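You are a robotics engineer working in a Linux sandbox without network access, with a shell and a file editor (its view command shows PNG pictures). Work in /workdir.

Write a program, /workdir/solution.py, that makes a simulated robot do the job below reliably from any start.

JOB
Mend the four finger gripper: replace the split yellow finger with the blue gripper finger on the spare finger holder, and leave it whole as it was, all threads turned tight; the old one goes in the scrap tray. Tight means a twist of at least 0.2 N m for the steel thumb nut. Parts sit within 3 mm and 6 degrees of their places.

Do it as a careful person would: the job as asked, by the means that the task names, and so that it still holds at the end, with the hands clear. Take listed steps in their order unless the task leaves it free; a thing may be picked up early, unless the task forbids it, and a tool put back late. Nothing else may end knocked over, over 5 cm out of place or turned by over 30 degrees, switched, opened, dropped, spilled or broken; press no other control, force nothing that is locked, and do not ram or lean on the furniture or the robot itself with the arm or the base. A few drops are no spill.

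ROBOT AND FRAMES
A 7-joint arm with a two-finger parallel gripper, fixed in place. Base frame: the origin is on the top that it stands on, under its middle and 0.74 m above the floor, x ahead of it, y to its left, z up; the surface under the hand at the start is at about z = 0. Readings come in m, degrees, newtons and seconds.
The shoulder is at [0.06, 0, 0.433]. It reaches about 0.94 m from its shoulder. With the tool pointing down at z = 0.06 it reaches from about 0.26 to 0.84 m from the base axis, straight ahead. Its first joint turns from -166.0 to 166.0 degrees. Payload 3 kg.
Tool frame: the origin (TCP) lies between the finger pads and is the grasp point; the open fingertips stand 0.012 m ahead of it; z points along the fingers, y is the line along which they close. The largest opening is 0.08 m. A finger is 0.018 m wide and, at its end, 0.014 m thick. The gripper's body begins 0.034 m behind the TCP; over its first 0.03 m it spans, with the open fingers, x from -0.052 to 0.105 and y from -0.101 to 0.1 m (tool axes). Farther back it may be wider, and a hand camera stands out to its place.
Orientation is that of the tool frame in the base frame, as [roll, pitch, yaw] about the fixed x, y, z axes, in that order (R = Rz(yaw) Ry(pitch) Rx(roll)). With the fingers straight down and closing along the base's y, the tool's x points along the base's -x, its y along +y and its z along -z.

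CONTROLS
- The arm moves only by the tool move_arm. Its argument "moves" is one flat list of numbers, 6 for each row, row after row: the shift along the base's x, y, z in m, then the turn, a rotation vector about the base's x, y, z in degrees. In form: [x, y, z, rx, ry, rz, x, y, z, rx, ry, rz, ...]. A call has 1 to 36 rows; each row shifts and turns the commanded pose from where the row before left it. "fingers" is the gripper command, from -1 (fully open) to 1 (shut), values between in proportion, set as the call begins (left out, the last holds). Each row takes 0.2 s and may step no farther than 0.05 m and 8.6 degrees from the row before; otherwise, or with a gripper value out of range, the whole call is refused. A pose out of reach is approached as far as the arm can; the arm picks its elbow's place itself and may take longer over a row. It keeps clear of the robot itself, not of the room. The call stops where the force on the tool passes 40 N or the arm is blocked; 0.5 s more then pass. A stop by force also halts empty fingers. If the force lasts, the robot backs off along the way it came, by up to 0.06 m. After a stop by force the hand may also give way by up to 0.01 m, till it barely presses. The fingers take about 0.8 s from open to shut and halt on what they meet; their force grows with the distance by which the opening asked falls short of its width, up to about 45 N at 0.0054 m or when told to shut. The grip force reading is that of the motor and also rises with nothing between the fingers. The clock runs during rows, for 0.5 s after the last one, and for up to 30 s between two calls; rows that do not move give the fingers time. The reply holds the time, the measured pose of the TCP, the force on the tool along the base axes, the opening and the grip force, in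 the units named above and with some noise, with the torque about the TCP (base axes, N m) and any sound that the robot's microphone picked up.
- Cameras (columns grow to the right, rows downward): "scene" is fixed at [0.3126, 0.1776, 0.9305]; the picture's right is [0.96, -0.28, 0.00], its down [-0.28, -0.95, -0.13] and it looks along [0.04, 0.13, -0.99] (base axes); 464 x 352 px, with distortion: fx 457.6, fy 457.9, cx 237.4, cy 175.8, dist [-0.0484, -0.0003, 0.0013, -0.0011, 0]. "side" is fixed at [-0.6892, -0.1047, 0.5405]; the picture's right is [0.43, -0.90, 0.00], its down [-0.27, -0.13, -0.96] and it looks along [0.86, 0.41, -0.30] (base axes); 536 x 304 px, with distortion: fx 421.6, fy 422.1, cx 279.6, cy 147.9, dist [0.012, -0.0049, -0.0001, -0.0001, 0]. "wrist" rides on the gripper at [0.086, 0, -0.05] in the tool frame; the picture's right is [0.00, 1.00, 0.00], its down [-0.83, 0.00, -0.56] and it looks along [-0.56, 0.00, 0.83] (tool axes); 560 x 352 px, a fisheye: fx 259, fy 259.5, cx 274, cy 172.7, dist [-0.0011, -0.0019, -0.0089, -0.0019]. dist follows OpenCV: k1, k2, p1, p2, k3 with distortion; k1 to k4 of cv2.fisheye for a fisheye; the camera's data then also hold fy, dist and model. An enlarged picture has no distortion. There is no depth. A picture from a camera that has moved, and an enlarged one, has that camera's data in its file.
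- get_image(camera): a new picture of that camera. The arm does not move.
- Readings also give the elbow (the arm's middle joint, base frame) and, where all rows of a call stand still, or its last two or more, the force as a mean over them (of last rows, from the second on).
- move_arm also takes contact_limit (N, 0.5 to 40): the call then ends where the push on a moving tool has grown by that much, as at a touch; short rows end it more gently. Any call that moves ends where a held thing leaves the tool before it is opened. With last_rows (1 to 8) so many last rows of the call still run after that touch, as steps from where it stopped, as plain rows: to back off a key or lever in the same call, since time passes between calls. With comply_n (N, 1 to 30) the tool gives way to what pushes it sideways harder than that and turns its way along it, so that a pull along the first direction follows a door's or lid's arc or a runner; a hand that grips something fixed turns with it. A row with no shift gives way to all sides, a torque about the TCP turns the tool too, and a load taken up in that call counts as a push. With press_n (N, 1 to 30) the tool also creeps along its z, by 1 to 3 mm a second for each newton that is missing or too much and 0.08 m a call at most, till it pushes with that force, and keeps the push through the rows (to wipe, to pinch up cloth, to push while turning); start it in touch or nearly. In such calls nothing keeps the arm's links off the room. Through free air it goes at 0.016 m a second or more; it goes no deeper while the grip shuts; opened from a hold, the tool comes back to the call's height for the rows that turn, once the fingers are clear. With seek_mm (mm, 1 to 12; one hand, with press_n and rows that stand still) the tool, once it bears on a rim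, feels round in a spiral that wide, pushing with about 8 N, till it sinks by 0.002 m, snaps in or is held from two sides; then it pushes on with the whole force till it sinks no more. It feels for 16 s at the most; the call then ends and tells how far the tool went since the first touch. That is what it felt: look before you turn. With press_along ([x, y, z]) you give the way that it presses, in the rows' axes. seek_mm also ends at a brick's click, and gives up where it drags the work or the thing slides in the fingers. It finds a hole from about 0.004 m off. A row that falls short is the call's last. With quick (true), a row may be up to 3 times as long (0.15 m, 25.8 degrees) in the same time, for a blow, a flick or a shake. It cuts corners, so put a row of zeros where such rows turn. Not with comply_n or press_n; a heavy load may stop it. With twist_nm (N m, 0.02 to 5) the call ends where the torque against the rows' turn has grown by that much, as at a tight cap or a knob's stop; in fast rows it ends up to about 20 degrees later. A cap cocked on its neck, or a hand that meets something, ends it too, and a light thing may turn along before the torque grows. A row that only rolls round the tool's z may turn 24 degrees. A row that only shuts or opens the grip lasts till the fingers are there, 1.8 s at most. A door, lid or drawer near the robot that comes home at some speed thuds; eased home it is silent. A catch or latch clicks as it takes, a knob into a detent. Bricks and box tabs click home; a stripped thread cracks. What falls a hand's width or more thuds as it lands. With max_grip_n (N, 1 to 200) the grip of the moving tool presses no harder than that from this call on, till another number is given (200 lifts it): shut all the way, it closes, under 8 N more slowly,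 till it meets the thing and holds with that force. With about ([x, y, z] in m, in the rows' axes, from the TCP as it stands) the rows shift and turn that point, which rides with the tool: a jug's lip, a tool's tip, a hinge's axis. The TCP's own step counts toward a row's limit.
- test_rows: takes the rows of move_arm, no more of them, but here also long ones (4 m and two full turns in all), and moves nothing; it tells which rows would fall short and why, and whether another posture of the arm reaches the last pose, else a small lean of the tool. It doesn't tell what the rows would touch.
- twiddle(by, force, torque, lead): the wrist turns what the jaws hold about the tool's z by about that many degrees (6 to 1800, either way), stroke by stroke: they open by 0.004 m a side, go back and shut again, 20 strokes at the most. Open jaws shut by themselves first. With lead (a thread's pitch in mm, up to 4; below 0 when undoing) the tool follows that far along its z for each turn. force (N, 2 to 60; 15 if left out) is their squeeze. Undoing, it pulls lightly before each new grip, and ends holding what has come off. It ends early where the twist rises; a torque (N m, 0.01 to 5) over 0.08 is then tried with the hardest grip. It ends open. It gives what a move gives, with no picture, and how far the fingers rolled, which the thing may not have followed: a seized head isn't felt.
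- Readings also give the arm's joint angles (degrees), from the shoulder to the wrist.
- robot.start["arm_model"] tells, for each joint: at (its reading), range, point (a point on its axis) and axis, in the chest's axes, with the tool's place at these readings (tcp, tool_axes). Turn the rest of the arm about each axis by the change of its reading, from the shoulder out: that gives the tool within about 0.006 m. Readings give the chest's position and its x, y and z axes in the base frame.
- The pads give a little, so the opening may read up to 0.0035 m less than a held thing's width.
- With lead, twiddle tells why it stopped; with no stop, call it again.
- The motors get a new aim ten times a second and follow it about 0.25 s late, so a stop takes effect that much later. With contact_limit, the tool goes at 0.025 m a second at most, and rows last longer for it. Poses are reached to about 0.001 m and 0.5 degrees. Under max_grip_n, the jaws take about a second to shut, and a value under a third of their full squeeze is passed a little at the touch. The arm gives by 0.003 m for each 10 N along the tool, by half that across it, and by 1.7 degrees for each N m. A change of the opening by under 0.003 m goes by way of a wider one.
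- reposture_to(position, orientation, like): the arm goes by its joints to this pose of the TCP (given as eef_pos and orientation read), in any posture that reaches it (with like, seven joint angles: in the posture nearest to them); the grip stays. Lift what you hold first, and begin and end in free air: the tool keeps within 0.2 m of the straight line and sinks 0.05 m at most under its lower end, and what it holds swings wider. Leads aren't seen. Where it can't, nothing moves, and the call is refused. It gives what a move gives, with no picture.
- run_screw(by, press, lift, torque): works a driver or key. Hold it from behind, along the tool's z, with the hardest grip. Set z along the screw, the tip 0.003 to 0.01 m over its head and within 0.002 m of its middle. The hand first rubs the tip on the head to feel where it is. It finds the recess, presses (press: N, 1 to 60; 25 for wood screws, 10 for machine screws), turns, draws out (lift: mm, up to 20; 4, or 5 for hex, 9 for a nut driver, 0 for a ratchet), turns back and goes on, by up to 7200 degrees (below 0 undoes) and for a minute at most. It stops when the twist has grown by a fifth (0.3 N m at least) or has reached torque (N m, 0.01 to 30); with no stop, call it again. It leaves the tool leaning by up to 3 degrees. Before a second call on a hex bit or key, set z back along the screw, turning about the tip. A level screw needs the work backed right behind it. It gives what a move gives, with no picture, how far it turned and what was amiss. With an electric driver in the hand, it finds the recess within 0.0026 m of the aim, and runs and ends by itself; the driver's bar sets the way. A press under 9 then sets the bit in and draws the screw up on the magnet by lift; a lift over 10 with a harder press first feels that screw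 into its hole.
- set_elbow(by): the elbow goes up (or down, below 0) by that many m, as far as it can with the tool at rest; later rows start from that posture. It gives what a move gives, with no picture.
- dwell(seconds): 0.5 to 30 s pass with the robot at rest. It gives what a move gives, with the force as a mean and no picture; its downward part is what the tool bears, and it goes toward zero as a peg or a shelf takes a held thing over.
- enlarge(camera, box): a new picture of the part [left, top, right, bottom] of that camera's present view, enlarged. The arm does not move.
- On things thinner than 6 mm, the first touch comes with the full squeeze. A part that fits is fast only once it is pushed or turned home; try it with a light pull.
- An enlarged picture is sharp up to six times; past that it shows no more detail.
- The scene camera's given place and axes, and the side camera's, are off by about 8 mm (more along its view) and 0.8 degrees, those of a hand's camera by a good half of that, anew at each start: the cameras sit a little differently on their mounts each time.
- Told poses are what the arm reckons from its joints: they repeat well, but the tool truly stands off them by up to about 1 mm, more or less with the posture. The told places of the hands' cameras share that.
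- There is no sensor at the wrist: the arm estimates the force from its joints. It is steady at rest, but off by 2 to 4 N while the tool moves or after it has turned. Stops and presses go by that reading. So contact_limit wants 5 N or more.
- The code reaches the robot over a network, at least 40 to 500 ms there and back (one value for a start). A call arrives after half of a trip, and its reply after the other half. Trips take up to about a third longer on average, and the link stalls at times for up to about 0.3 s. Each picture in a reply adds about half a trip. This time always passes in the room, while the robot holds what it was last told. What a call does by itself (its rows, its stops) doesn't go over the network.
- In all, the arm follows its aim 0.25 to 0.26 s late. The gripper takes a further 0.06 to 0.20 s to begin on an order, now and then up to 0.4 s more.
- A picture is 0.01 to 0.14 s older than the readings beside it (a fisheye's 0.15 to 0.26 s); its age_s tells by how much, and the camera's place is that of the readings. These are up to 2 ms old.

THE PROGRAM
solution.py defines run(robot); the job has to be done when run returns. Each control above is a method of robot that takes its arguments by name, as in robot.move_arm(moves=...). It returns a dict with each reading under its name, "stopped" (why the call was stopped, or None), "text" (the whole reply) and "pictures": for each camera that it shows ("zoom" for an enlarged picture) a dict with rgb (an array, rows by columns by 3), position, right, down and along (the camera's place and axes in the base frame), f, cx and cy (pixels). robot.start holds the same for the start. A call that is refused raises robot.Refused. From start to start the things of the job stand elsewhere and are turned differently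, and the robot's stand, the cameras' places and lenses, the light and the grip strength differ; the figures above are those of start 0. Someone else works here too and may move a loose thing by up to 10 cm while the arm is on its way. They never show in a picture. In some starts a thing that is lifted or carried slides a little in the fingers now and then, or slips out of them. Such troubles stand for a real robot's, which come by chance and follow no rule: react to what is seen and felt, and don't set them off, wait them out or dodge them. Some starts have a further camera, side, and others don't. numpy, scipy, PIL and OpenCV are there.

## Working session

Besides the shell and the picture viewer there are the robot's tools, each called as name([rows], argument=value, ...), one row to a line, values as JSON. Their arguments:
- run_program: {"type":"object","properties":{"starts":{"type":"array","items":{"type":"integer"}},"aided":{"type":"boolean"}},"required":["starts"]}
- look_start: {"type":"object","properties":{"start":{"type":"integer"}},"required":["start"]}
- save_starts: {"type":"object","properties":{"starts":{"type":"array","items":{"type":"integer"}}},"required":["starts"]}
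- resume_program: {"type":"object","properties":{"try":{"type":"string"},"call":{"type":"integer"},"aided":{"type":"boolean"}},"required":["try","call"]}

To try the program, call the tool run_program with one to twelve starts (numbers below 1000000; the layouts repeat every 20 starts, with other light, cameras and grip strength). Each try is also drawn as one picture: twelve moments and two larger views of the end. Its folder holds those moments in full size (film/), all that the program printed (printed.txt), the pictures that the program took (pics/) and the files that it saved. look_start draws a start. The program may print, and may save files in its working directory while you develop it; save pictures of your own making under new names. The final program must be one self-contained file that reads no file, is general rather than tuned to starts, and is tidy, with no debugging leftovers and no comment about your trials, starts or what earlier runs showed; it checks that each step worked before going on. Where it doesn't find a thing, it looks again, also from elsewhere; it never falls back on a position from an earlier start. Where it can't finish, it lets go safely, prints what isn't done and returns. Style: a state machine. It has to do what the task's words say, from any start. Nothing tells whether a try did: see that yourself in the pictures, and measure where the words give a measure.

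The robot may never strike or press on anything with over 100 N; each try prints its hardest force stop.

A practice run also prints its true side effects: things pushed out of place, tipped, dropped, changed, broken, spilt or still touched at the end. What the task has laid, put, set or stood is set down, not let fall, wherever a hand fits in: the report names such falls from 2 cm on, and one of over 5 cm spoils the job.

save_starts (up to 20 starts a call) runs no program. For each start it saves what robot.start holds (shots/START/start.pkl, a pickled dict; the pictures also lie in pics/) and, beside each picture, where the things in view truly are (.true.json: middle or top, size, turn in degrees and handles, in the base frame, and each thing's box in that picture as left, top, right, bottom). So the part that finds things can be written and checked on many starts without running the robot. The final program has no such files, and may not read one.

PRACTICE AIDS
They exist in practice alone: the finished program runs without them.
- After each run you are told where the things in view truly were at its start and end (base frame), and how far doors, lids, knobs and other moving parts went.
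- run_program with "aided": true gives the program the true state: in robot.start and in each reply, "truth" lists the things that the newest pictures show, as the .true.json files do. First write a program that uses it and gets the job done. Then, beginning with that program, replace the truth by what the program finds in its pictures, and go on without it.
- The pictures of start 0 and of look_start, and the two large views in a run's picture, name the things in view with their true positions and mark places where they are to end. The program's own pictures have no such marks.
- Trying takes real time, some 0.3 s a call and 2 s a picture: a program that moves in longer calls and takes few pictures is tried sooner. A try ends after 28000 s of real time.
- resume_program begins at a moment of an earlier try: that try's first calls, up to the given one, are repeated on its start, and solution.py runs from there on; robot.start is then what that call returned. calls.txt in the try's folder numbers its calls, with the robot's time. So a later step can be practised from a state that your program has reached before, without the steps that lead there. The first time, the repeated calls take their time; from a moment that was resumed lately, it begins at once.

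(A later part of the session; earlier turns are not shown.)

```bash
cd /workdir && cat src/40_vision.py src/45_finding.py src/50_parts.py
```

```text
# ---------------------------------------------------------------- pictures

class View:
    """A picture with its camera's pose, and with `screens`: things that ride in front of the camera."""

    def __init__(self, picture, frame=None, screens=()):
        self.rgb = np.asarray(picture["rgb"])
        self.size = np.array(self.rgb.shape[1::-1])
        if frame is None:
            frame = pose(picture["position"])
            frame[:3, :3] = Rotation.from_matrix(np.array([picture[axis] for axis in ("right", "down", "along")]).T).as_matrix()
        self.frame, self.screens = frame, list(screens)
        self.focal = np.array([picture["f"], picture.get("fy", picture["f"])])
        self.centre = np.array([picture["cx"], picture["cy"]])
        self.fisheye = picture.get("model") == "fisheye"
        self.lens = np.array(picture.get("dist", np.zeros(5)), float)
        self.blurs = {}

    def relative_to(self, origin):
        view, back = copy.copy(self), inverse(origin)
        view.frame, view.screens = back @ self.frame, [(shape, back @ place) for shape, place in self.screens]
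        return view

    @property
    def eye(self):
        return self.frame[:3, 3]

    def spread(self, angle):
        """Distance from the picture's centre, in focal lengths, at this angle off the camera's axis."""
        if self.fisheye:
            return angle * np.polyval([*self.lens[::-1], 1], angle ** 2)
        return np.tan(angle) * np.polyval([*self.lens[1::-1], 1], np.tan(angle) ** 2)

    def project(self, points):
        x, y, z = np.moveaxis((points - self.eye) @ self.frame[:3, :3], -1, 0)
        radius = np.hypot(x, y) + 1e-12
        length = self.spread(np.minimum(np.arctan2(radius, z), 1.4 if self.fisheye else 1.1))
        return np.stack([x, y], -1) * (length / radius)[..., None] * self.focal + self.centre

    def ray(self, pixel):
        offset = (pixel - self.centre) / self.focal
        angles = np.linspace(0, 1.1, 500)
        angle = np.interp(np.linalg.norm(offset), self.spread(angles), angles)
        return self.frame[:3, :3] @ np.r_[np.sin(angle) * unit(offset), np.cos(angle)]

    def spot(self, pixel, z):
        """The point at height z that the pixel shows."""
        ray = self.ray(pixel)
        return self.eye + ray * (z - self.eye[2]) / min(ray[2], -0.05)

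    def scale(self, point):
        """Pixels to a metre at this point."""
        return np.linalg.norm(np.diff(self.project(point + np.outer([0, 0.001], self.frame[:3, 0])), axis=0)) / 0.001

    def paint(self, things, grow=0):
        """Mask of the pixels that the things cover."""
        mask = np.zeros(self.size[::-1], np.uint8)
        for shape, place in things:
            pixels = np.rint(8 * self.project(apply(place, shape.vertices))).astype(np.int32)
            for corners in np.split(pixels, np.cumsum([len(corners) for corners in shape.corners])[:-1]):
                cv2.fillConvexPoly(mask, cv2.convexHull(corners), 1, cv2.LINE_8, 3)
        return grown(mask, grow)

    @cached_property
    def shades(self):
        """For each pixel: the logarithms of red over green and of blue over green."""
        red, green, blue = cv2.split(np.log(cv2.GaussianBlur(self.rgb.astype(np.float32), (0, 0), 0.8) + 6))
        return np.dstack([red - green, blue - green])

    def shows(self, pixels, border=3):
        inside = ((pixels > border) & (pixels < self.size - 1 - border)).all(-1)
        if self.fisheye:
            inside &= np.linalg.norm(pixels - self.centre, axis=-1) < self.focal[0]
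        return inside

    def hidden(self, points, screens, slack):
        hidden = np.zeros(len(points), bool)
        for shape, place in screens:
            back = inverse(place)
            hidden |= shape.hides(apply(back, points), apply(back, self.eye), slack)
        return hidden

    def blurred(self, sigma):
        key = round(2 * np.log2(max(sigma, 0.7)))
        if key not in self.blurs:
            self.blurs[key] = cv2.GaussianBlur(np.sqrt(self.rgb.astype(np.float32) + 10), (0, 0), 2 ** (key / 2))
        return self.blurs[key]


def grown(mask, pixels):
    return cv2.dilate(mask.astype(np.uint8), np.ones((2 * int(pixels) + 1,) * 2, np.uint8)) > 0


def sample(image, pixels):
    grid = pixels.reshape(len(pixels), -1, 2).astype(np.float32)
    values = cv2.remap(image, grid, None, cv2.INTER_LINEAR, borderMode=cv2.BORDER_REPLICATE)
    return values.reshape(pixels.shape[:-1] + image.shape[2:])


def visible_edges(view, things, screens):
    """Points on the edges and outlines of the things that the view shows, with their directions."""
    points, tangents = [], []
    for shape, place in things:
        flanks, normals = apply(place, shape.flanks[:, :3]), shape.flanks[:, 3:] @ place[:3, :3].T
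        rays = unit(flanks - view.eye)
        grazing = np.abs((rays * normals).sum(1)) < 0.06 * np.linalg.norm(np.cross(rays, place[:3, 2]), axis=1)
        points += [apply(place, shape.edges), flanks[grazing]]
        tangents += [shape.tangents @ place[:3, :3].T, unit(np.cross(rays, normals)[grazing])]
    points, tangents = np.vstack(points), np.vstack(tangents)
    keep = view.shows(view.project(points)) & (np.abs((unit(points - view.eye) * tangents).sum(1)) < 0.95)
    points, tangents = points[keep], tangents[keep]
    keep = ~view.hidden(points, things, -0.0005) & ~view.hidden(points, screens, -0.0003) & ~view.hidden(points, view.screens, 0.001)
    return points[keep], tangents[keep]


OFFSETS = np.linspace(-1, 1, 41)


def edge_profiles(view, things, screens, origin, reach):
    """For each edge point, the contrast found across it within `reach`, and how the point answers to
    a shift and turn of the things (6 columns) and of the camera (6 columns)."""
    points, tangents = visible_edges(view, things, screens)
    if len(points) < 2:
        return np.zeros((0, len(OFFSETS))), np.zeros((0, 12)), np.zeros(0)
    across = unit(np.cross(tangents, points - view.eye))
    pixels = view.project(points)
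    lengthwise = unit(view.project(points + 1e-4 * tangents) - pixels)
    normal = lengthwise[:, ::-1] * (1, -1)
    scale = ((view.project(points + 1e-4 * across) - pixels) * normal).sum(1) / 1e-4
    blur = max(0.7, np.median(np.abs(scale)) * reach / 20)
    line = pixels[:, None] + (scale * reach)[:, None, None] * OFFSETS[:, None] * normal[:, None]
    image, step, side = view.blurred(blur), blur * normal[:, None], 2 * blur * lengthwise[:, None]
    change = sum(sample(image, line + k * side + step) - sample(image, line + k * side - step) for k in (-1, 0, 1)) / 3
    drift = (sample(image, line + side / 2) - sample(image, line - side / 2))
    contrast = np.maximum(np.linalg.norm(change, axis=2) - np.linalg.norm(drift, axis=2), 0) * view.shows(line)
    axes = view.frame[:3, :3]
    answer = np.hstack([across, np.cross(points - origin, across), -across @ axes, -np.cross(points - view.eye, across) @ axes])
    answer[:, [3, 4, 5, 9, 10, 11]] *= np.pi / 180
    return contrast, answer, 1 / np.abs(scale)


def best_shift(contrast, answer, reach):
    """The change, in units of its likely size, that lays the most edge points on edges."""
    strength = np.pad(contrast / (contrast + 1.0), ((0, 0), (1, 1)))
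    rows, random = np.arange(len(strength)), np.random.default_rng(0)
    tries = np.vstack([np.zeros(answer.shape[1]), random.uniform(-1, 1, (2500, answer.shape[1]))])
    for spread in (0.2, 0.1, 0.05, 0.02):
        columns = np.clip(np.rint((tries @ answer.T / reach + 1) * (len(OFFSETS) - 1) / 2) + 1, 0, len(OFFSETS) + 1)
        score = strength[rows, columns.astype(int)].mean(1) * (1 - 0.03 * (tries ** 2).sum(1))
        best = tries[np.argsort(-score)[:20]]
        tries = np.vstack([best, np.repeat(best, 30, 0) + spread * random.normal(size=(600, answer.shape[1]))])
    return best[0]


def nearest_edges(contrast, reach):
    """How far from each point the likeliest edge lies, and how clear it is."""
    peaks = (contrast[:, 1:-1] > contrast[:, :-2]) & (contrast[:, 1:-1] >= contrast[:, 2:])
    clear = peaks * contrast[:, 1:-1] / (contrast[:, 1:-1] + 0.4)
    column = np.argmax(clear * np.exp(-2 * OFFSETS[1:-1] ** 2), 1)
    rows = np.arange(len(contrast))
    before, at, after = (contrast[rows, column + k] for k in (0, 1, 2))
    between_samples = np.clip((after - before) / (2 * (2 * at - before - after) + 1e-9), -0.5, 0.5)
    return reach * (OFFSETS[column + 1] + between_samples * (OFFSETS[1] - OFFSETS[0])), clear[rows, column]


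def fit(parts, place, views, doubt, screens=(), camera_doubt=(0, 0)):
    """Pose at which the edges of the parts (shapes with poses relative to `place`) match the views.

    `doubt` tells how far `place` may be off along and about the base axes (m, degrees); with
    `camera_doubt` the camera's mount is corrected too. Also gives the share of the edges that was found.
    """
    doubt = np.r_[doubt, np.repeat(camera_doubt, 3)]
    free, total = doubt > 0, np.zeros(np.count_nonzero(doubt))
    reach, searched = None, 0
    for remaining in range(7, -1, -1):
        things = [(shape, place @ offset) for shape, offset in parts]

        def measure(distance):
            found = [edge_profiles(view, things, screens, place[:3, 3], distance) for view in views]
            contrast, answer, pixel = (np.concatenate(column) for column in zip(*found))
            return contrast, answer[:, free] * doubt[free], pixel

        if reach is None:
            _, answer, pixel = measure(0.002)
            if len(answer) < 12:
                return place, 0.0
            finest = max(0.0007, 2.5 * np.median(pixel))
            reach = first = max(finest, 1.2 * np.percentile(np.linalg.norm(answer, axis=1), 90))
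        contrast, answer, pixel = measure(reach)
        if len(answer) < 12:
            return place, 0.0
        distance, clear = nearest_edges(contrast, reach)
        noise = np.hypot(0.00015, 0.6 * pixel)
        if remaining == 0:
            return place, float(np.mean((clear > 0.45) & (np.abs(distance) < 2 * noise)))
        if searched < 2 and reach > 1.5 * finest:
            change = best_shift(contrast, answer * reach / first, reach) * reach / first
            searched += 1
        else:
            change = np.zeros(len(total))
            for _ in range(6):
                weight = clear ** 2 / (noise ** 2 + (distance - answer @ change) ** 2) / 4
                normal = (answer.T * weight) @ answer + np.eye(len(total))
                change = np.linalg.solve(normal, (answer.T * weight) @ distance - total)
        total += change
        step = np.zeros(12)
        step[free] = change * doubt[free]
        place = pose(place[:3, 3] + step[:3], step[3:6]) @ pose(-place[:3, 3]) @ place
        for view in views:
            view.frame = view.frame @ pose(step[6:9], step[9:])
        reach = max(finest, reach / 2.5)


def reconcile(parts, place, views):
    """Pose of the parts, which stand on the table, on which all views agree once their camera's mount is corrected."""
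    rows, sides, turns = [np.diag([0.05, 0.05, 3, 0.1, 0.1, 0.05])], [np.zeros(6)], []
    for view in views:
        fits = [fit(parts, pose(depth * view.frame[:3, 2]) @ place, [view], (0.012, 0.012, 0.01, 0, 0, 4)) for depth in (-0.01, 0.01)]
        seen, support = max(fits, key=lambda found: found[1])
        shift, turn = difference(place, seen)
        rows.append(support ** 3 * np.hstack([np.eye(3), -view.frame[:3, :3]]))
        sides.append(support ** 3 * shift)
        turns.append(turn[2])
    shift = np.linalg.lstsq(np.vstack(rows), np.concatenate(sides), rcond=None)[0]
    place = at_height(pose(shift[:3]) @ spun(place, np.median(turns)), 0)
    for view in views:
        view.frame = view.frame @ pose(shift[3:])
    for doubt, camera_doubt in (((0.002, 0.002, 0.001, 0, 0, 1), (0.003, 0.8)), ((0.001, 0.001, 0.001, 0, 0, 0.5), (0.001, 0.3))):
        place = fit(parts, place, views, doubt, camera_doubt=camera_doubt)[0]
    return place


# ---------------------------------------------------------------- finding things by colour

def greenish_shade(view):
    """A first guess at the table's shade in this view."""
    shades = view.shades.reshape(-1, 2)
    return np.median(shades[np.argsort(shades[:, 0] + 0.3 * shades[:, 1])[:len(shades) // 4]], 0)


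def colours(view, table):
    """Masks of the colours in the view, told by how they differ from the table's shade."""
    red, blue = np.moveaxis(view.shades - table, -1, 0)
    green = np.minimum(np.hypot(red, blue), np.hypot(red + 0.04, blue + 0.05)) < 0.08       # in shadow it is a deeper green
    light = view.rgb[..., 1] > 0.35 * np.percentile(np.r_[view.rgb[green, 1], 0], 85)
    masks = {"blue": (blue - red > 0.2) & (blue > 0.12), "red": (red > 0.6) & (red + 2 * blue > 0),
             "yellow": (red > 0.25) & (red - blue > 0.62) & (red + 2 * blue <= 0)}
    return {**masks, "table": green & light, "plain": ~np.any([green, *masks.values()], 0)}


def highlights(view, width):
    """Mask of the patches, narrower than `width` pixels, that are lighter than what is around them."""
    grey = cv2.GaussianBlur(view.rgb.mean(2).astype(np.float32), (0, 0), 0.8)
    return grey > 1.3 * cv2.morphologyEx(grey, cv2.MORPH_OPEN, np.ones((int(width) | 1,) * 2, np.uint8)) + 8


def blobs(mask, least):
    """Middles and areas of the mask's patches, the largest first."""
    _, _, stats, middles = cv2.connectedComponentsWithStats(mask.astype(np.uint8))
    areas = stats[1:, cv2.CC_STAT_AREA]
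    return [(middles[1 + i], areas[i]) for i in np.argsort(-areas) if areas[i] >= least]


def slot_pose(slot):
    return yawed(90 * np.sign(slot[1]), (*slot, POCKET_Z))


def find_gripper(view):
    """Score (up to 1), rough pose and split finger's slot for the best match of the whole gripper in the view."""
    masks = {name: cv2.GaussianBlur(mask.astype(np.float32), (0, 0), 1.0) for name, mask in colours(view, greenish_shade(view)).items()}
    stem = np.array([(x, y, z) for x, y in circle(0.005, count=3) for z in np.linspace(0.025, 0.09, 5)])
    tabs = level(np.array(list(product((-0.095, -0.085, -0.05, 0.05, 0.085, 0.095), (-0.011, 0.011)))), 0.08)
    around = level(np.array([*product((-0.095, 0.095), (-0.045, 0.045)), (-0.125, 0), (0.125, 0)]), 0.08)
    random, best = np.random.default_rng(0), (0.0, None, None)
    for (pixel, _), split in product(blobs(masks["yellow"] > 0.5, 8)[:12], [slot for slot in SLOTS if slot[1] > 0]):
        samples = [(apply(slot_pose(slot), stem), "yellow" if slot == split else "blue") for slot in SLOTS]
        samples += [(tabs, "plain"), (around, "table")]
        tries = np.c_[random.normal(view.spot(pixel, 0.125)[:2], 0.012, (1500, 2)), random.uniform(-np.pi, np.pi, 1500)]
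        for spread in (0.004, 0.002, 0.001, 0):
            cos, sin, shares = np.cos(tries[:, 2:]), np.sin(tries[:, 2:]), []
            for points, colour in samples:
                x, y, z = (points - (*split, 0)).T
                placed = np.stack([tries[:, :1] + cos * x - sin * y, tries[:, 1:2] + sin * x + cos * y, z + 0 * cos], -1)
                pixels = view.project(placed)
                shares.append((sample(masks[colour], pixels) * view.shows(pixels)).mean(1))
            score = np.mean(np.sqrt(shares), 0) ** 2
            x, y, yaw = tries[np.argmax(score)]
            tries = np.repeat(tries[np.argsort(-score)[:20]], 25, 0) + random.normal(size=(500, 3)) * spread * (1, 1, 25)
        if score.max() > best[0]:
            best = (score.max(), yawed(np.degrees(yaw), (x, y, 0)) @ pose((-split[0], -split[1], 0)), split)
    return best


def coloured(shape, place):
    """What shows the thing's own colour. Of a steel nut that is only the top: its flanks mirror the table."""
    if shape is NUT:
        place = raised(np.diag([1, 1, 0, 1]) @ place, apply(place, shape.vertices)[:, 2].max() - 0.001)
    return [(shape, place)]


class Match:
    """Tells how well a shape's outline fits the patch of its colour in a view; `skip` masks what can't be judged."""

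    def __init__(self, view, shape, colour, skip):
        self.view, self.shape, self.colour, self.judged = view, shape, colour, ~skip

    def __call__(self, place):
        inside = self.view.paint([(self.shape, place)])
        rim = grown(inside, max(2, 0.004 * self.view.scale(place[:3, 3]))) & ~inside & self.judged
        if self.shape is NUT:
            inside = self.view.paint(coloured(self.shape, place))
        seen = inside & self.judged
        if seen.sum() < max(6, 0.15 * inside.sum()):
            return 0.24
        return self.colour[seen].mean() - self.colour[rim].sum() / (rim.sum() + 1)


def colour_score(matches, place):
    return np.mean([match(place) for match in matches])


def climb(score, place, stride):
    """Shifts the place for as long as its score grows."""
    best = score(place)
    for size, step in product((1.0, 1.0, 0.5, 0.5, 0.25), level(circle(stride, count=4), 0)):
        if (value := score(trial := pose(size * step) @ place)) > best:
            best, place = value, trial
    return place


def tumble(score, shape, middle):
    """The poses of the shape, turned in any way about a point near `middle` and not sunk into the table, that score best."""
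    random, centre = np.random.default_rng(0), pose(-shape.middle(SAME))
    tries = [pose(middle, turn) for turn in Rotation.from_quat(random.normal(size=(360, 4))).as_rotvec(degrees=True)]
    best = []
    for spread, count in ((1.0, 12), (0.6, 8), (0.35, 6), (0.2, 4), (0.1, 4), (0.0, 2)):
        tries = [raised(place, max(0, -shape.bottom(place @ centre))) for place in tries]
        best = sorted(best + [(-score(place @ centre), place) for place in tries], key=HEAD)[:count]
        tries = [place @ pose(random.normal(0, spread * (0.002 + 0.04 * shape.size), 3), random.normal(0, 12 * spread, 3))
                 for _, place in best for _ in range(16)]
    return [place @ centre for _, place in best]


def crossing(pixels):
    """The point nearest to the rays through these pixels, each in its view."""
    across = [np.eye(3) - np.outer(view.ray(pixel), view.ray(pixel)) for view, pixel in pixels]
    return np.linalg.lstsq(sum(across), sum(plane @ view.eye for plane, (view, _) in zip(across, pixels)), rcond=None)[0]


class TableMap:
    """Where bare table has been seen around the gripper, in the gripper's frame."""

    CELL, HALF = 0.005, 120

    def __init__(self, base):
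        self.base = base
        steps = np.arange(-self.HALF, self.HALF + 1) * self.CELL
        self.points = apply(base, np.dstack([*np.meshgrid(steps, steps), np.zeros((len(steps),) * 2)]))
        self.votes = np.zeros(self.points.shape[:2])

    def add(self, view, table):
        pixels = view.project(self.points)
        self.votes += sample(table.astype(np.float32), pixels) * view.shows(pixels)

    def block(self, point):
        self.votes[np.linalg.norm(self.points[..., :2] - point[:2], axis=2) < 0.025] = -3

    def bare(self):
        bare = ndimage.binary_opening(ndimage.binary_closing(self.votes > 0.8), iterations=2)
        patches = ndimage.label(bare)[0]
        near = patches[self.HALF - 30:self.HALF + 30, self.HALF - 30:self.HALF + 30]
        return patches == np.bincount(near[near > 0], minlength=2).argmax()

    def top(self, view):
        """Mask of the table's top in the view, with the small things on it but without its very edge."""
        beyond = ndimage.distance_transform_edt(~np.pad(self.bare(), 20)) > 16
        inner = (ndimage.distance_transform_edt(~beyond) > 19)[20:-20, 20:-20].astype(np.uint8)
        outlines = cv2.findContours(inner, cv2.RETR_EXTERNAL, cv2.CHAIN_APPROX_NONE)[0]
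        outlines = [view.project(self.points[cells[:, 0, 1], cells[:, 0, 0]]).astype(np.int32) for cells in outlines]
        return cv2.fillPoly(np.zeros(view.size[::-1], np.uint8), outlines, 1) > 0

    def room(self, points):
        """Distance from each point to the nearest place not known as bare table."""
        distance = ndimage.distance_transform_edt(np.pad(self.bare()[1:-1, 1:-1], 1)) * self.CELL
        cells = np.clip(np.rint(apply(inverse(self.base), points)[..., :2] / self.CELL).astype(int) + self.HALF, 0, 2 * self.HALF)
        return distance[cells[..., 1], cells[..., 0]]

    def leaflet(self):
        """Pose of the leaflet's foot: the straight border of the table on that long side of the gripper where it is nearer."""
        bare, columns, borders = self.bare(), np.arange(self.HALF - 36, self.HALF + 37), []
        for side in (-1, 1):
            strip = bare[self.HALF::side, columns]
            depth = (len(strip) - np.argmax(strip[::-1], 0)) * self.CELL * strip.any(0)
            x = (columns - self.HALF) * self.CELL
            lines = np.array(list(product(np.arange(-0.3, 0.3, 0.01), np.arange(0.07, 0.6, 0.003))))
            slope, middle = lines[np.argmax(np.exp(-((lines[:, :1] * x + lines[:, 1:] - depth) / 0.006) ** 2).sum(1))]
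            borders.append((middle, yawed(np.degrees(np.arctan(side * slope)) + 90 * (side + 1), (0, side * middle, 0))))
        return self.base @ min(borders, key=HEAD)[1]


# ---------------------------------------------------------------- the parts

@dataclass(frozen=True, eq=False)
class Kind:
    shape: Shape
    colour: str
    rests: tuple            # ways in which it can lie, each with the turn about the vertical after which it looks the same
    holds: tuple = ()       # where to grip it: point, closing direction (None if round), width, cost
    entry: float = 0.0      # height over its seat at which it has to find its way in
    lean: float = 17.0      # of the hand that carries it
    rise: float = 0.0       # of the grasp point over the hold, for a grip with the jaws' tips
    squeeze: float = 30.0


ON_SIDE, OVERTURNED = pose(turn=(0, 90, 0)), pose(turn=(0, 180, 0))
FINGER_RESTS = ((SAME, 360), *((pose(turn=(0, 94, 0)) @ yawed(roll), 360) for roll in (0, 90, 180, 270)))
MAKESHIFT = 20.0    # cost of a grip that is only a last resort
FINGER_HOLDS = (((-0.001, 0, 0.079), (1, 0, 0), 0.015, 0.0), ((-0.002, 0, 0.079), (0, 1, 0), 0.018, 1.0),
                *(((0, 0, z), closing, width, 3.0) for z in (0.05, 0.025) for closing, width in (((1, 0, 0), 0.0165), ((0, 1, 0), 0.02))),
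                *(((0, 0, 0.003), closing, 0.026, MAKESHIFT) for closing in ((1, 0, 0), (0, 1, 0))),
                ((-0.0015, 0, 0.09), (1, 0, 0), 0.014, MAKESHIFT), ((-0.002, 0, 0.09), (0, 1, 0), 0.016, MAKESHIFT))
PLATE_HOLDS = tuple(((side * x, 0, 0), (0, 1, 0), 0.034, cost) for x, cost in ((0.064, 0.0), (0.088, 4.0)) for side in (-1, 1))
BLUE_FINGER = Kind(FINGER, "blue", FINGER_RESTS, FINGER_HOLDS, 0.006, lean=10.0)
YELLOW_FINGER = Kind(FINGER, "yellow", FINGER_RESTS, FINGER_HOLDS, 0.006, lean=10.0)
RETAINER = Kind(PLATE, "plain", ((SAME, 180),), PLATE_HOLDS, 0.092, lean=7.0, squeeze=200.0)
RED_SPACER = Kind(SPACER, "red", ((SAME, 0), (ON_SIDE, 180)), (((0, 0, 0), None, 0.02, 0.0),), 0.023, lean=17.0, rise=0.0095)
THUMB_NUT = Kind(NUT, "plain", ((SAME, 0), (ON_SIDE, 360), (OVERTURNED, 0)), (((0, 0, 0.002), None, 0.0256, 0.0),), 0.013,
                 lean=14.0, rise=0.008, squeeze=200.0)
SCRAP_TRAY = Kind(TRAY, "red", ((SAME, 180),))


@dataclass(eq=False)
class Part:
    name: str
    kind: Kind
    layer: int = 0              # parts of a higher layer hold those of a lower one down
    seat: np.ndarray = None     # its place on the gripper
    place: np.ndarray = None    # where it was last known to be
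    lost: bool = False          # it is not there any more, or, if held, it sits in the jaws in an unknown way
    threaded: bool = False
    tight: bool = False
    tries: int = 0
    pushes: int = 10            # how many may still be spent on getting it out of a nook

    @property
    def shape(self):
        return self.kind.shape

    @property
    def round(self):
        return self.kind.rests[0][1] == 0

    @property
    def to_turn_over(self):
        return tilt_of(self.place) > 30 and self.kind is not YELLOW_FINGER

    @property
    def mounted(self):
        """On the gripper, at its seat or on the way to it."""
        if self.place is None or self.seat is None:
            return False
        return apart(self.place, self.seat) < 0.015 and self.place[2, 3] > self.seat[2, 3] - 0.005 and tilt_of(self.place) < 35

    @property
    def seated(self):
        shift, turn = difference(self.seat, self.place)
        return np.abs(shift).max() < 0.0025 and tilt_of(self.place) < 5 and (self.round or abs(turn[2]) < 5)
```

```bash
cd /workdir && cat src/55_arm.py src/60_pilot.py
```

```text
# ---------------------------------------------------------------- the robot

class Arm:
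    """The robot's controls with its latest readings. `aim` is the pose that it was last told."""

    def __init__(self, robot):
        self.robot = robot
        self.note(robot.start)
        self.aim = self.tool
        self.wrist_picture = robot.start["pictures"]["wrist"]
        self.mount = inverse(self.tool) @ View(self.wrist_picture).frame
        self.steady = True
        self.wary = False       # the hand has met something and may not be clear of it yet

    def note(self, reply):
        self.tool = pose(reply["eef_pos"])
        self.tool[:3, :3] = Rotation.from_euler("xyz", reply["orientation"], degrees=True).as_matrix()
        self.joints, self.opening = np.array(reply["joint angles"], float), reply["opening"]
        self.steady = False

    def move(self, *poses, stride=0.025, swing=8.51, wait=0, **options):
        """Goes through the poses after `wait` rows at rest. True if a limit among the options ended the move."""
        rows = [np.zeros(6)] * wait
        for step in along([self.aim, *poses], stride, swing):
            shift, turn = difference(self.aim, step)
            shift, turn = shift.round(4), turn.round(1)
            self.aim = pose(self.aim[:3, 3] + shift, turn) @ pose(-self.aim[:3, 3]) @ self.aim
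            rows.append(np.r_[shift, turn])
        for first in range(0, len(rows), 36):
            reply = self.robot.move_arm(moves=np.ravel(rows[first:first + 36]).tolist(), **options)
            self.note(reply)
            if stop := reply["stopped"]:
                self.aim = self.tool
                if "left the tool" in stop:
                    raise Slipped("the part slipped out of the jaws")
                if "asked" not in stop:
                    self.wary = True
                    raise Trouble(stop)
                return True
        return False

    def follow(self, way):
        """Goes along a way through free air; if wary, slowly and ready to stop."""
        start = self.aim = self.tool
        self.move(*way, way[-1], **({"contact_limit": 15, "swing": 3} if self.wary else {}))
        shift, turn = difference(self.tool, way[-1])
        if np.linalg.norm(shift) > 0.006 or np.linalg.norm(turn) > 3:
            self.aim = self.tool
            raise Trouble("the arm fell short of its aim")
        self.wary &= np.linalg.norm(difference(start, self.tool)[0]) < 0.05

    def trim(self):
        """Takes half of the arm's present error off its next moves."""
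        shift, turn = difference(self.aim, self.tool)
        self.aim = pose(self.aim[:3, 3] + shift / 2, turn / 2) @ pose(-self.aim[:3, 3]) @ self.aim

    def feel(self, z, stride, limit=6.0):
        """Goes straight up or down to height z. False if something stays in the way."""
        way = np.sign(z - self.tool[2, 3])
        for _ in range(5):
            before = self.tool[2, 3]
            if not self.move(at_height(self.aim, z), stride=stride, contact_limit=limit):
                return way * (z - self.tool[2, 3]) < 0.0014
            if abs(self.tool[2, 3] - before) < 0.001:
                break
            stride = min(stride, 0.001)
        return False

    def spread(self, opening):
        self.move(wait=1, fingers=float(np.clip(1 - opening / 0.04, -1, 1)))

    def shut(self, squeeze):
        self.move(wait=1, fingers=1.0, max_grip_n=squeeze)
        self.move(wait=3)

    def reposture(self, goal, joints):
        orientation = Rotation.from_matrix(goal[:3, :3]).as_euler("xyz", degrees=True)
        try:
            reply = self.robot.reposture_to(position=goal[:3, 3].tolist(), orientation=orientation.tolist(), like=joints.tolist())
        except self.robot.Refused:
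            return False
        self.note(reply)
        self.aim = self.tool
        if reply["stopped"]:
            raise (Slipped if "left the tool" in reply["stopped"] else Trouble)(reply["stopped"])
        return True

    def look(self, points=None, margin=0.0):
        """The wrist camera's view; if points are given, enlarged to show just them and a margin."""
        if not self.steady:
            self.note(self.robot.dwell(seconds=0.5))
            self.steady = True
        frame, screens = self.tool @ self.mount, jaws(self.tool, self.opening)
        if points is not None:
            wide = View(self.wrist_picture, frame)
            pixels = wide.project(points)
            half = max(40, int(np.ptp(pixels, axis=0).max() / 2 + margin * wide.scale(points.mean(0))))
            if half < 150:
                middle = np.clip((pixels.min(0) + pixels.max(0)).astype(int) // 2, half, wide.size - half)
                reply = self.robot.enlarge(camera="wrist", box=np.r_[middle - half, middle + half].tolist())
                return View(reply["pictures"]["zoom"], frame, screens)
        return View(self.robot.get_image(camera="wrist")["pictures"]["wrist"], frame, screens)

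    def facing(self, point, yaw, lean, distance, slope=0.0):
        """The tool's pose at which the wrist camera has the point at this distance, and at this slope over its axis."""
        tool = hand_pose((0, 0, 0), yaw, lean)
        return pose(point - apply(tool @ self.mount, (0, -slope * distance, distance))) @ tool


# ---------------------------------------------------------------- finding ways

SHOULDER = np.array([0.06, 0.0])
POST = np.array([-0.17, 0.175])
HIGH = 0.34       # the hand is above everything on the bench
LOW = 0.115       # the hand and its load are above any loose part
DROOP = 0.25      # slope by which a held part may sag in the jaws
EASE = 6.0        # degrees that a joint keeps from its limits


def folding(tool):
    """Cost of a pose that has the wrist so near the shoulder that the arm gets in its own way."""
    return np.interp(np.linalg.norm(apply(tool, (0, 0, -0.21)) - (*SHOULDER, 0.433)), (0.15, 0.25, 0.4), (6, 2.2, 0))


def arc(start, goal, spin, bulge):
    """Poses from start to goal that go round the robot, turning by a further `spin` degrees and bulging to the left."""
    first, last = (complex(*(end[:2, 3] - SHOULDER)) for end in (start, goal))
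    turn = difference(start, goal)[1]
    count = int(max(np.hypot(apart(start, goal), 2 * bulge) / 0.013, np.linalg.norm(turn + spin * UP) / 6)) + 1
    steps = []
    for share in np.arange(count + 1) / count:
        point = first * (last / first) ** np.sin(share * np.pi / 2) ** 2
        point += 1j * np.exp(1j * np.angle(last - first)) * bulge * np.sin(share * np.pi)
        step = yawed(spin * share) @ pose(turn=turn * share) @ start
        step[:2, 3] = SHOULDER + (point.real, point.imag)
        steps.append(step)
    return steps


class Pilot:
    """Knows what stands on the bench, and takes the hand from place to place clear of it."""

    def __init__(self, arm, start):
        self.arm, self.model = arm, Kinematics(start)
        self.fixtures, self.parts = [(STAND, SAME)], []
        self.leaflet = self.wall = None
        self.held, self.grasp = None, None      # the part in the jaws and its pose in the tool frame
        self.goal, self.balked = SAME, []       # the latest goal, and those that led to a setback

    def things(self, *but):
        known = [part for part in self.parts if (part.mounted or not part.lost) and part is not self.held and part not in but]
        return self.fixtures + [(part.shape, part.place) for part in known]

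    def missing(self):
        return [part for part in self.parts if part.lost and part is not self.held]

    def gap(self, points, *but):
        """Distance from the points to the nearest thing, up to 3 cm."""
        things = self.things(*but) + ([] if self.leaflet is None else [(LEAFLET, self.leaflet)])
        columns = np.ascontiguousarray(points.T)
        return min(shape.gap((place[:3, :3].T @ (columns - place[:3, 3:])).T) for shape, place in things)

    def hand(self, tool, opening):
        """Points on the palm and on the jaws."""
        return apply(tool, PALM.cloud(0.007)), np.vstack([apply(place, JAW.cloud(0.004)) for _, place in jaws(tool, opening)])

    def tightness(self, tool, opening, *but):
        """From 0 to 1, how tight the room is for the hand to come straight down to this pose; None if there is none."""
        palm, tips = self.hand(tool, opening)
        least = palm[:, 2].min()
        if tips[:, 2].min() < 0.0005:
            return None
        for rise in (0, 0.015, 0.03, 0.05, 0.07, 0.09, 0.12):
            least = min(least, self.gap(palm + rise * UP, *but))
            if least < (0.0002 if self.held else 0.0015) or self.gap(tips + (rise + 0.002) * UP, *but) < 0.002:
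                return None
        return max(0.0, 1 - least / 0.02) ** 2

    def is_free(self, tool, load, *but):
        """Whether the hand may pass here with its load, a part and its pose in the tool frame."""
        points = self.hand(tool, 0.05 if load else self.arm.opening + 0.02)
        if load:
            cloud = apply(tool @ load[1], load[0].shape.cloud(0.005))
            slope = 0.8 if load[0].lost else DROOP
            points += (cloud - slope * np.linalg.norm(cloud[:, :2] - tool[:2, 3], axis=1, keepdims=True) * UP,)
            but += (load[0],)
        points = np.vstack(points)
        return points[:, 2].min() > (HIGH - 0.045 if self.leaflet is None else LOW) and self.gap(points, *but) > 0.011

    @property
    def load(self):
        return self.held and (self.held, self.grasp)

    def routes(self, start, goal, load):
        """Free ways, the lowest first: straight up or down, across or round what is between, and straight to the goal.

        After them come those on which the hand turns the long way round.
        """
        turn = difference(start, goal)[1][2]
        for spin in (0, -360 * np.sign(turn))[:1 + (abs(turn) > 60)]:
            arcs = {bulge: arc(start, goal, spin, bulge) for bulge in (0, 0.1, -0.1)[:3 if apart(start, goal) > 0.1 else 1]}
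            for z, bulge in product(np.arange(min(start[2, 3], goal[2, 3]), HIGH + 0.1, 0.012), list(arcs)):
                steps = [at_height(step, z) for step in arcs.get(bulge, ())]
                if steps and all(self.is_free(step, load) for first in (3, 1, 2, 0) for step in steps[first::4]):
                    del arcs[bulge]
                    yield [steps[0], *steps, steps[-1], goal]

    def link_room(self, joints):
        """The room that elbow, forearm and wrist have, on the scale of EASE."""
        balls = self.model.links(joints)
        gaps = [balls[..., 2] - 0.03, np.linalg.norm(balls[..., :2] - POST, axis=2) - 0.025]
        if self.leaflet is not None:
            _, y, z = np.moveaxis(apply(inverse(self.leaflet), balls), -1, 0)
            gaps += [0.84 * y + 0.54 * z, apply(inverse(self.wall), balls)[..., 1] - 0.045]
        for shape, place in self.things():
            if shape in (FINGER, STAND):
                local = apply(inverse(place), balls)
                gaps.append(np.linalg.norm(local - np.clip(local, *shape.extent), axis=2))
        return np.minimum(400 * (np.min(gaps, (0, 2)) - LINK), 1000 * self.model.fold_room(joints))

    def ease(self, joints, poses):
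        """For each posture, how well it keeps from limits, sudden swings and things while the tool follows the poses."""
        ease = np.full(len(joints), 99.0)
        for step in along(poses, 0.02, 6.5):
            if not (ease > 0).any():
                break
            moved, reached = self.model.solve(joints, step, 3)
            ease = np.minimum.reduce([ease, self.model.margin(moved), np.where(reached, 99, -99),
                                      25 - np.abs(moved - joints).max(1), self.link_room(moved)])
            joints = moved
        return ease

    def direct_way(self, goal, onward):
        """A way to the goal, from which the arm can go on through `onward`, without a change of posture."""
        tool, joints = self.arm.tool, self.arm.joints[None]
        needed = np.clip(self.ease(joints, [tool, tool])[0] - 1, 0, EASE / 2 if self.held else EASE)
        return next((way for way in self.routes(tool, goal, self.load) if self.ease(joints, [tool, *way, *onward])[0] > needed), None)

    def can_swing(self, start, end, sag=0.0):
        """Whether arm and hand stay free as the joints go straight from start to end, also if the hand sags."""
        line = np.linspace(start, end, int(np.abs(end - start).max() / 6) + 12)
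        room, tools = self.link_room(line), self.model.forward(line[1:-1])[0]
        return room.min() > min(0, room[0] - 1) and all(self.is_free(raised(tool, -sag), self.load) for tool in tools)

    def risen(self, joints):
        """How far the hand can easily go straight up from this posture while it is among things, and the posture then."""
        tool, best = self.model.tool_at(joints), (0.0, joints)
        for rise in np.arange(0.01, min(0.055, HIGH - 0.1 - tool[2, 3]), 0.01):
            if self.ease(joints[None], [tool, raised(tool, rise)])[0] < EASE / 2:
                break
            best = rise, self.model.solve(joints[None], raised(tool, rise), 5)[0][0]
        return best

    def lifted(self, joints):
        """A posture near this one, and freely reached from it, that has the hand high up. None if there is none."""
        here = self.model.tool_at(joints)[:3, 3]
        if here[2] > HIGH - 0.02:
            return joints
        tries = np.random.default_rng(0).normal(joints, (8, 25, 8, 15, 8, 20, 1), (3000, 7))
        tries = tries[(self.model.margin(tries) > EASE) & (self.link_room(tries) > EASE)]
        early, end = (self.model.forward(joints + share * (tries - joints))[0][:, :3, 3] - here for share in (0.3, 1.0))
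        order = np.argsort(8 * np.linalg.norm(early[:, :2], axis=1) + np.linalg.norm(end, axis=1) + 0.001 * np.linalg.norm(tries - joints, axis=1))
        return next((high for high in tries[order][here[2] + end[order, 2] > HIGH - 0.015][:30] if self.can_swing(joints, high)), None)

    def postures_for(self, goal, onward):
        """Postures at the goal from which the arm can go on through `onward`, the best first."""
        postures = self.model.postures(goal)
        ease = self.ease(postures, [goal, goal, *onward])
        order = np.argsort(0.01 * np.abs(postures - self.arm.joints).max(1) + 0.05 * np.abs(postures[:, 2]) - np.minimum(ease, 18))
        return postures[order][ease[order] > EASE]

    def swing_to(self, joints):
        """Takes the joints straight to this posture, in steps too short for a detour. False if one is refused."""
        widest = np.abs(joints - self.arm.joints).max()
        steps = np.linspace(self.arm.joints, joints, int(widest / 15) + 2)[1:]
        return widest < 5 or all(self.arm.reposture(self.model.tool_at(step), step) for step in steps)

    def change_posture(self, goal, onward):
        """Goes to the goal by the joints, over two high postures, into one that suits `onward`. False if there is none."""
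        arm = self.arm
        for joints in self.postures_for(goal, onward)[:20]:
            if not self.is_free(arm.tool, self.load):
                arm.follow(next(self.routes(arm.tool, arm.tool, self.load), [arm.tool])[:1])
            (rise, start), (_, end) = self.risen(arm.joints), self.risen(joints)
            if (top := self.lifted(start)) is None:
                break
            if (over := self.lifted(end)) is not None and self.can_swing(top, over, 0.04):
                arm.follow([raised(arm.tool, rise)])
                if all(map(self.swing_to, (top, over, end))):
                    arm.follow([at_height(goal, arm.tool[2, 3]), goal])
                    return True
        return False

    def go(self, choices):
        """Goes to the first of the choices (cost, goal, onward poses, ...) that the arm can manage, and returns that choice.

        Each earlier setback near a goal counts as a further cost. So does a change of posture,
        a high one with a part in the jaws: from up there it would fall far.
        """
        def ways(cost, goal, *rest):
            doubt = sum(2.0 for shift, turn in (difference(goal, other) for other in self.balked)
                        if np.linalg.norm(shift) < 0.03 and np.linalg.norm(turn) < 12)
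            return [(cost + doubt + extra, extra, (cost, goal, *rest)) for extra in (0.0, 5.0 if self.held else 0.6)]

        for _, reposture, choice in in_order(choices, ways):
            self.goal = choice[1]
            if reposture:
                if self.change_posture(*choice[1:3]):
                    return choice
            elif way := self.direct_way(*choice[1:3]):
                self.arm.follow(way)
                return choice
        raise NoWay("the arm has no way to get there")

    def go_to_see(self, point, distance, leans, earlier=(), thing=None):
        """Takes the camera to where it has a clear view of the point, from another side than in the earlier views."""
        choices = []
        target = point + 0.012 * np.vstack([np.eye(3), -np.eye(3)[:2]])
        present = heading(self.arm.tool[:3, 0])
        slope = 0.36 if self.held and self.held.shape is FINGER else 0.0        # its flange is in the middle of the picture
        for turn, lean in product((0, 35, -35, 70, -70, 105, -105, 140, -140, 180), leans):
            for further in np.arange(0, 0.3, 0.025):
                tool = self.arm.facing(point, present + turn, lean, distance + further, slope)
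                if self.is_free(tool, self.load):
                    view = View(self.arm.wrist_picture, tool @ self.arm.mount)
                    screens = self.things(thing) + ([(self.held.shape, tool @ self.grasp)] if self.held else [])
                    likeness = max([unit(point - view.eye) @ unit(point - other.eye) for other in earlier], default=0)
                    cost = 2 * view.hidden(target, screens, 0).mean() + 8 * max(0, likeness - 0.8) + abs(turn) / 200 + 5 * further
                    choices.append((cost + folding(tool), tool, [raised(tool, 0.05)]))
                    break
        self.go(sorted(choices, key=HEAD))
```

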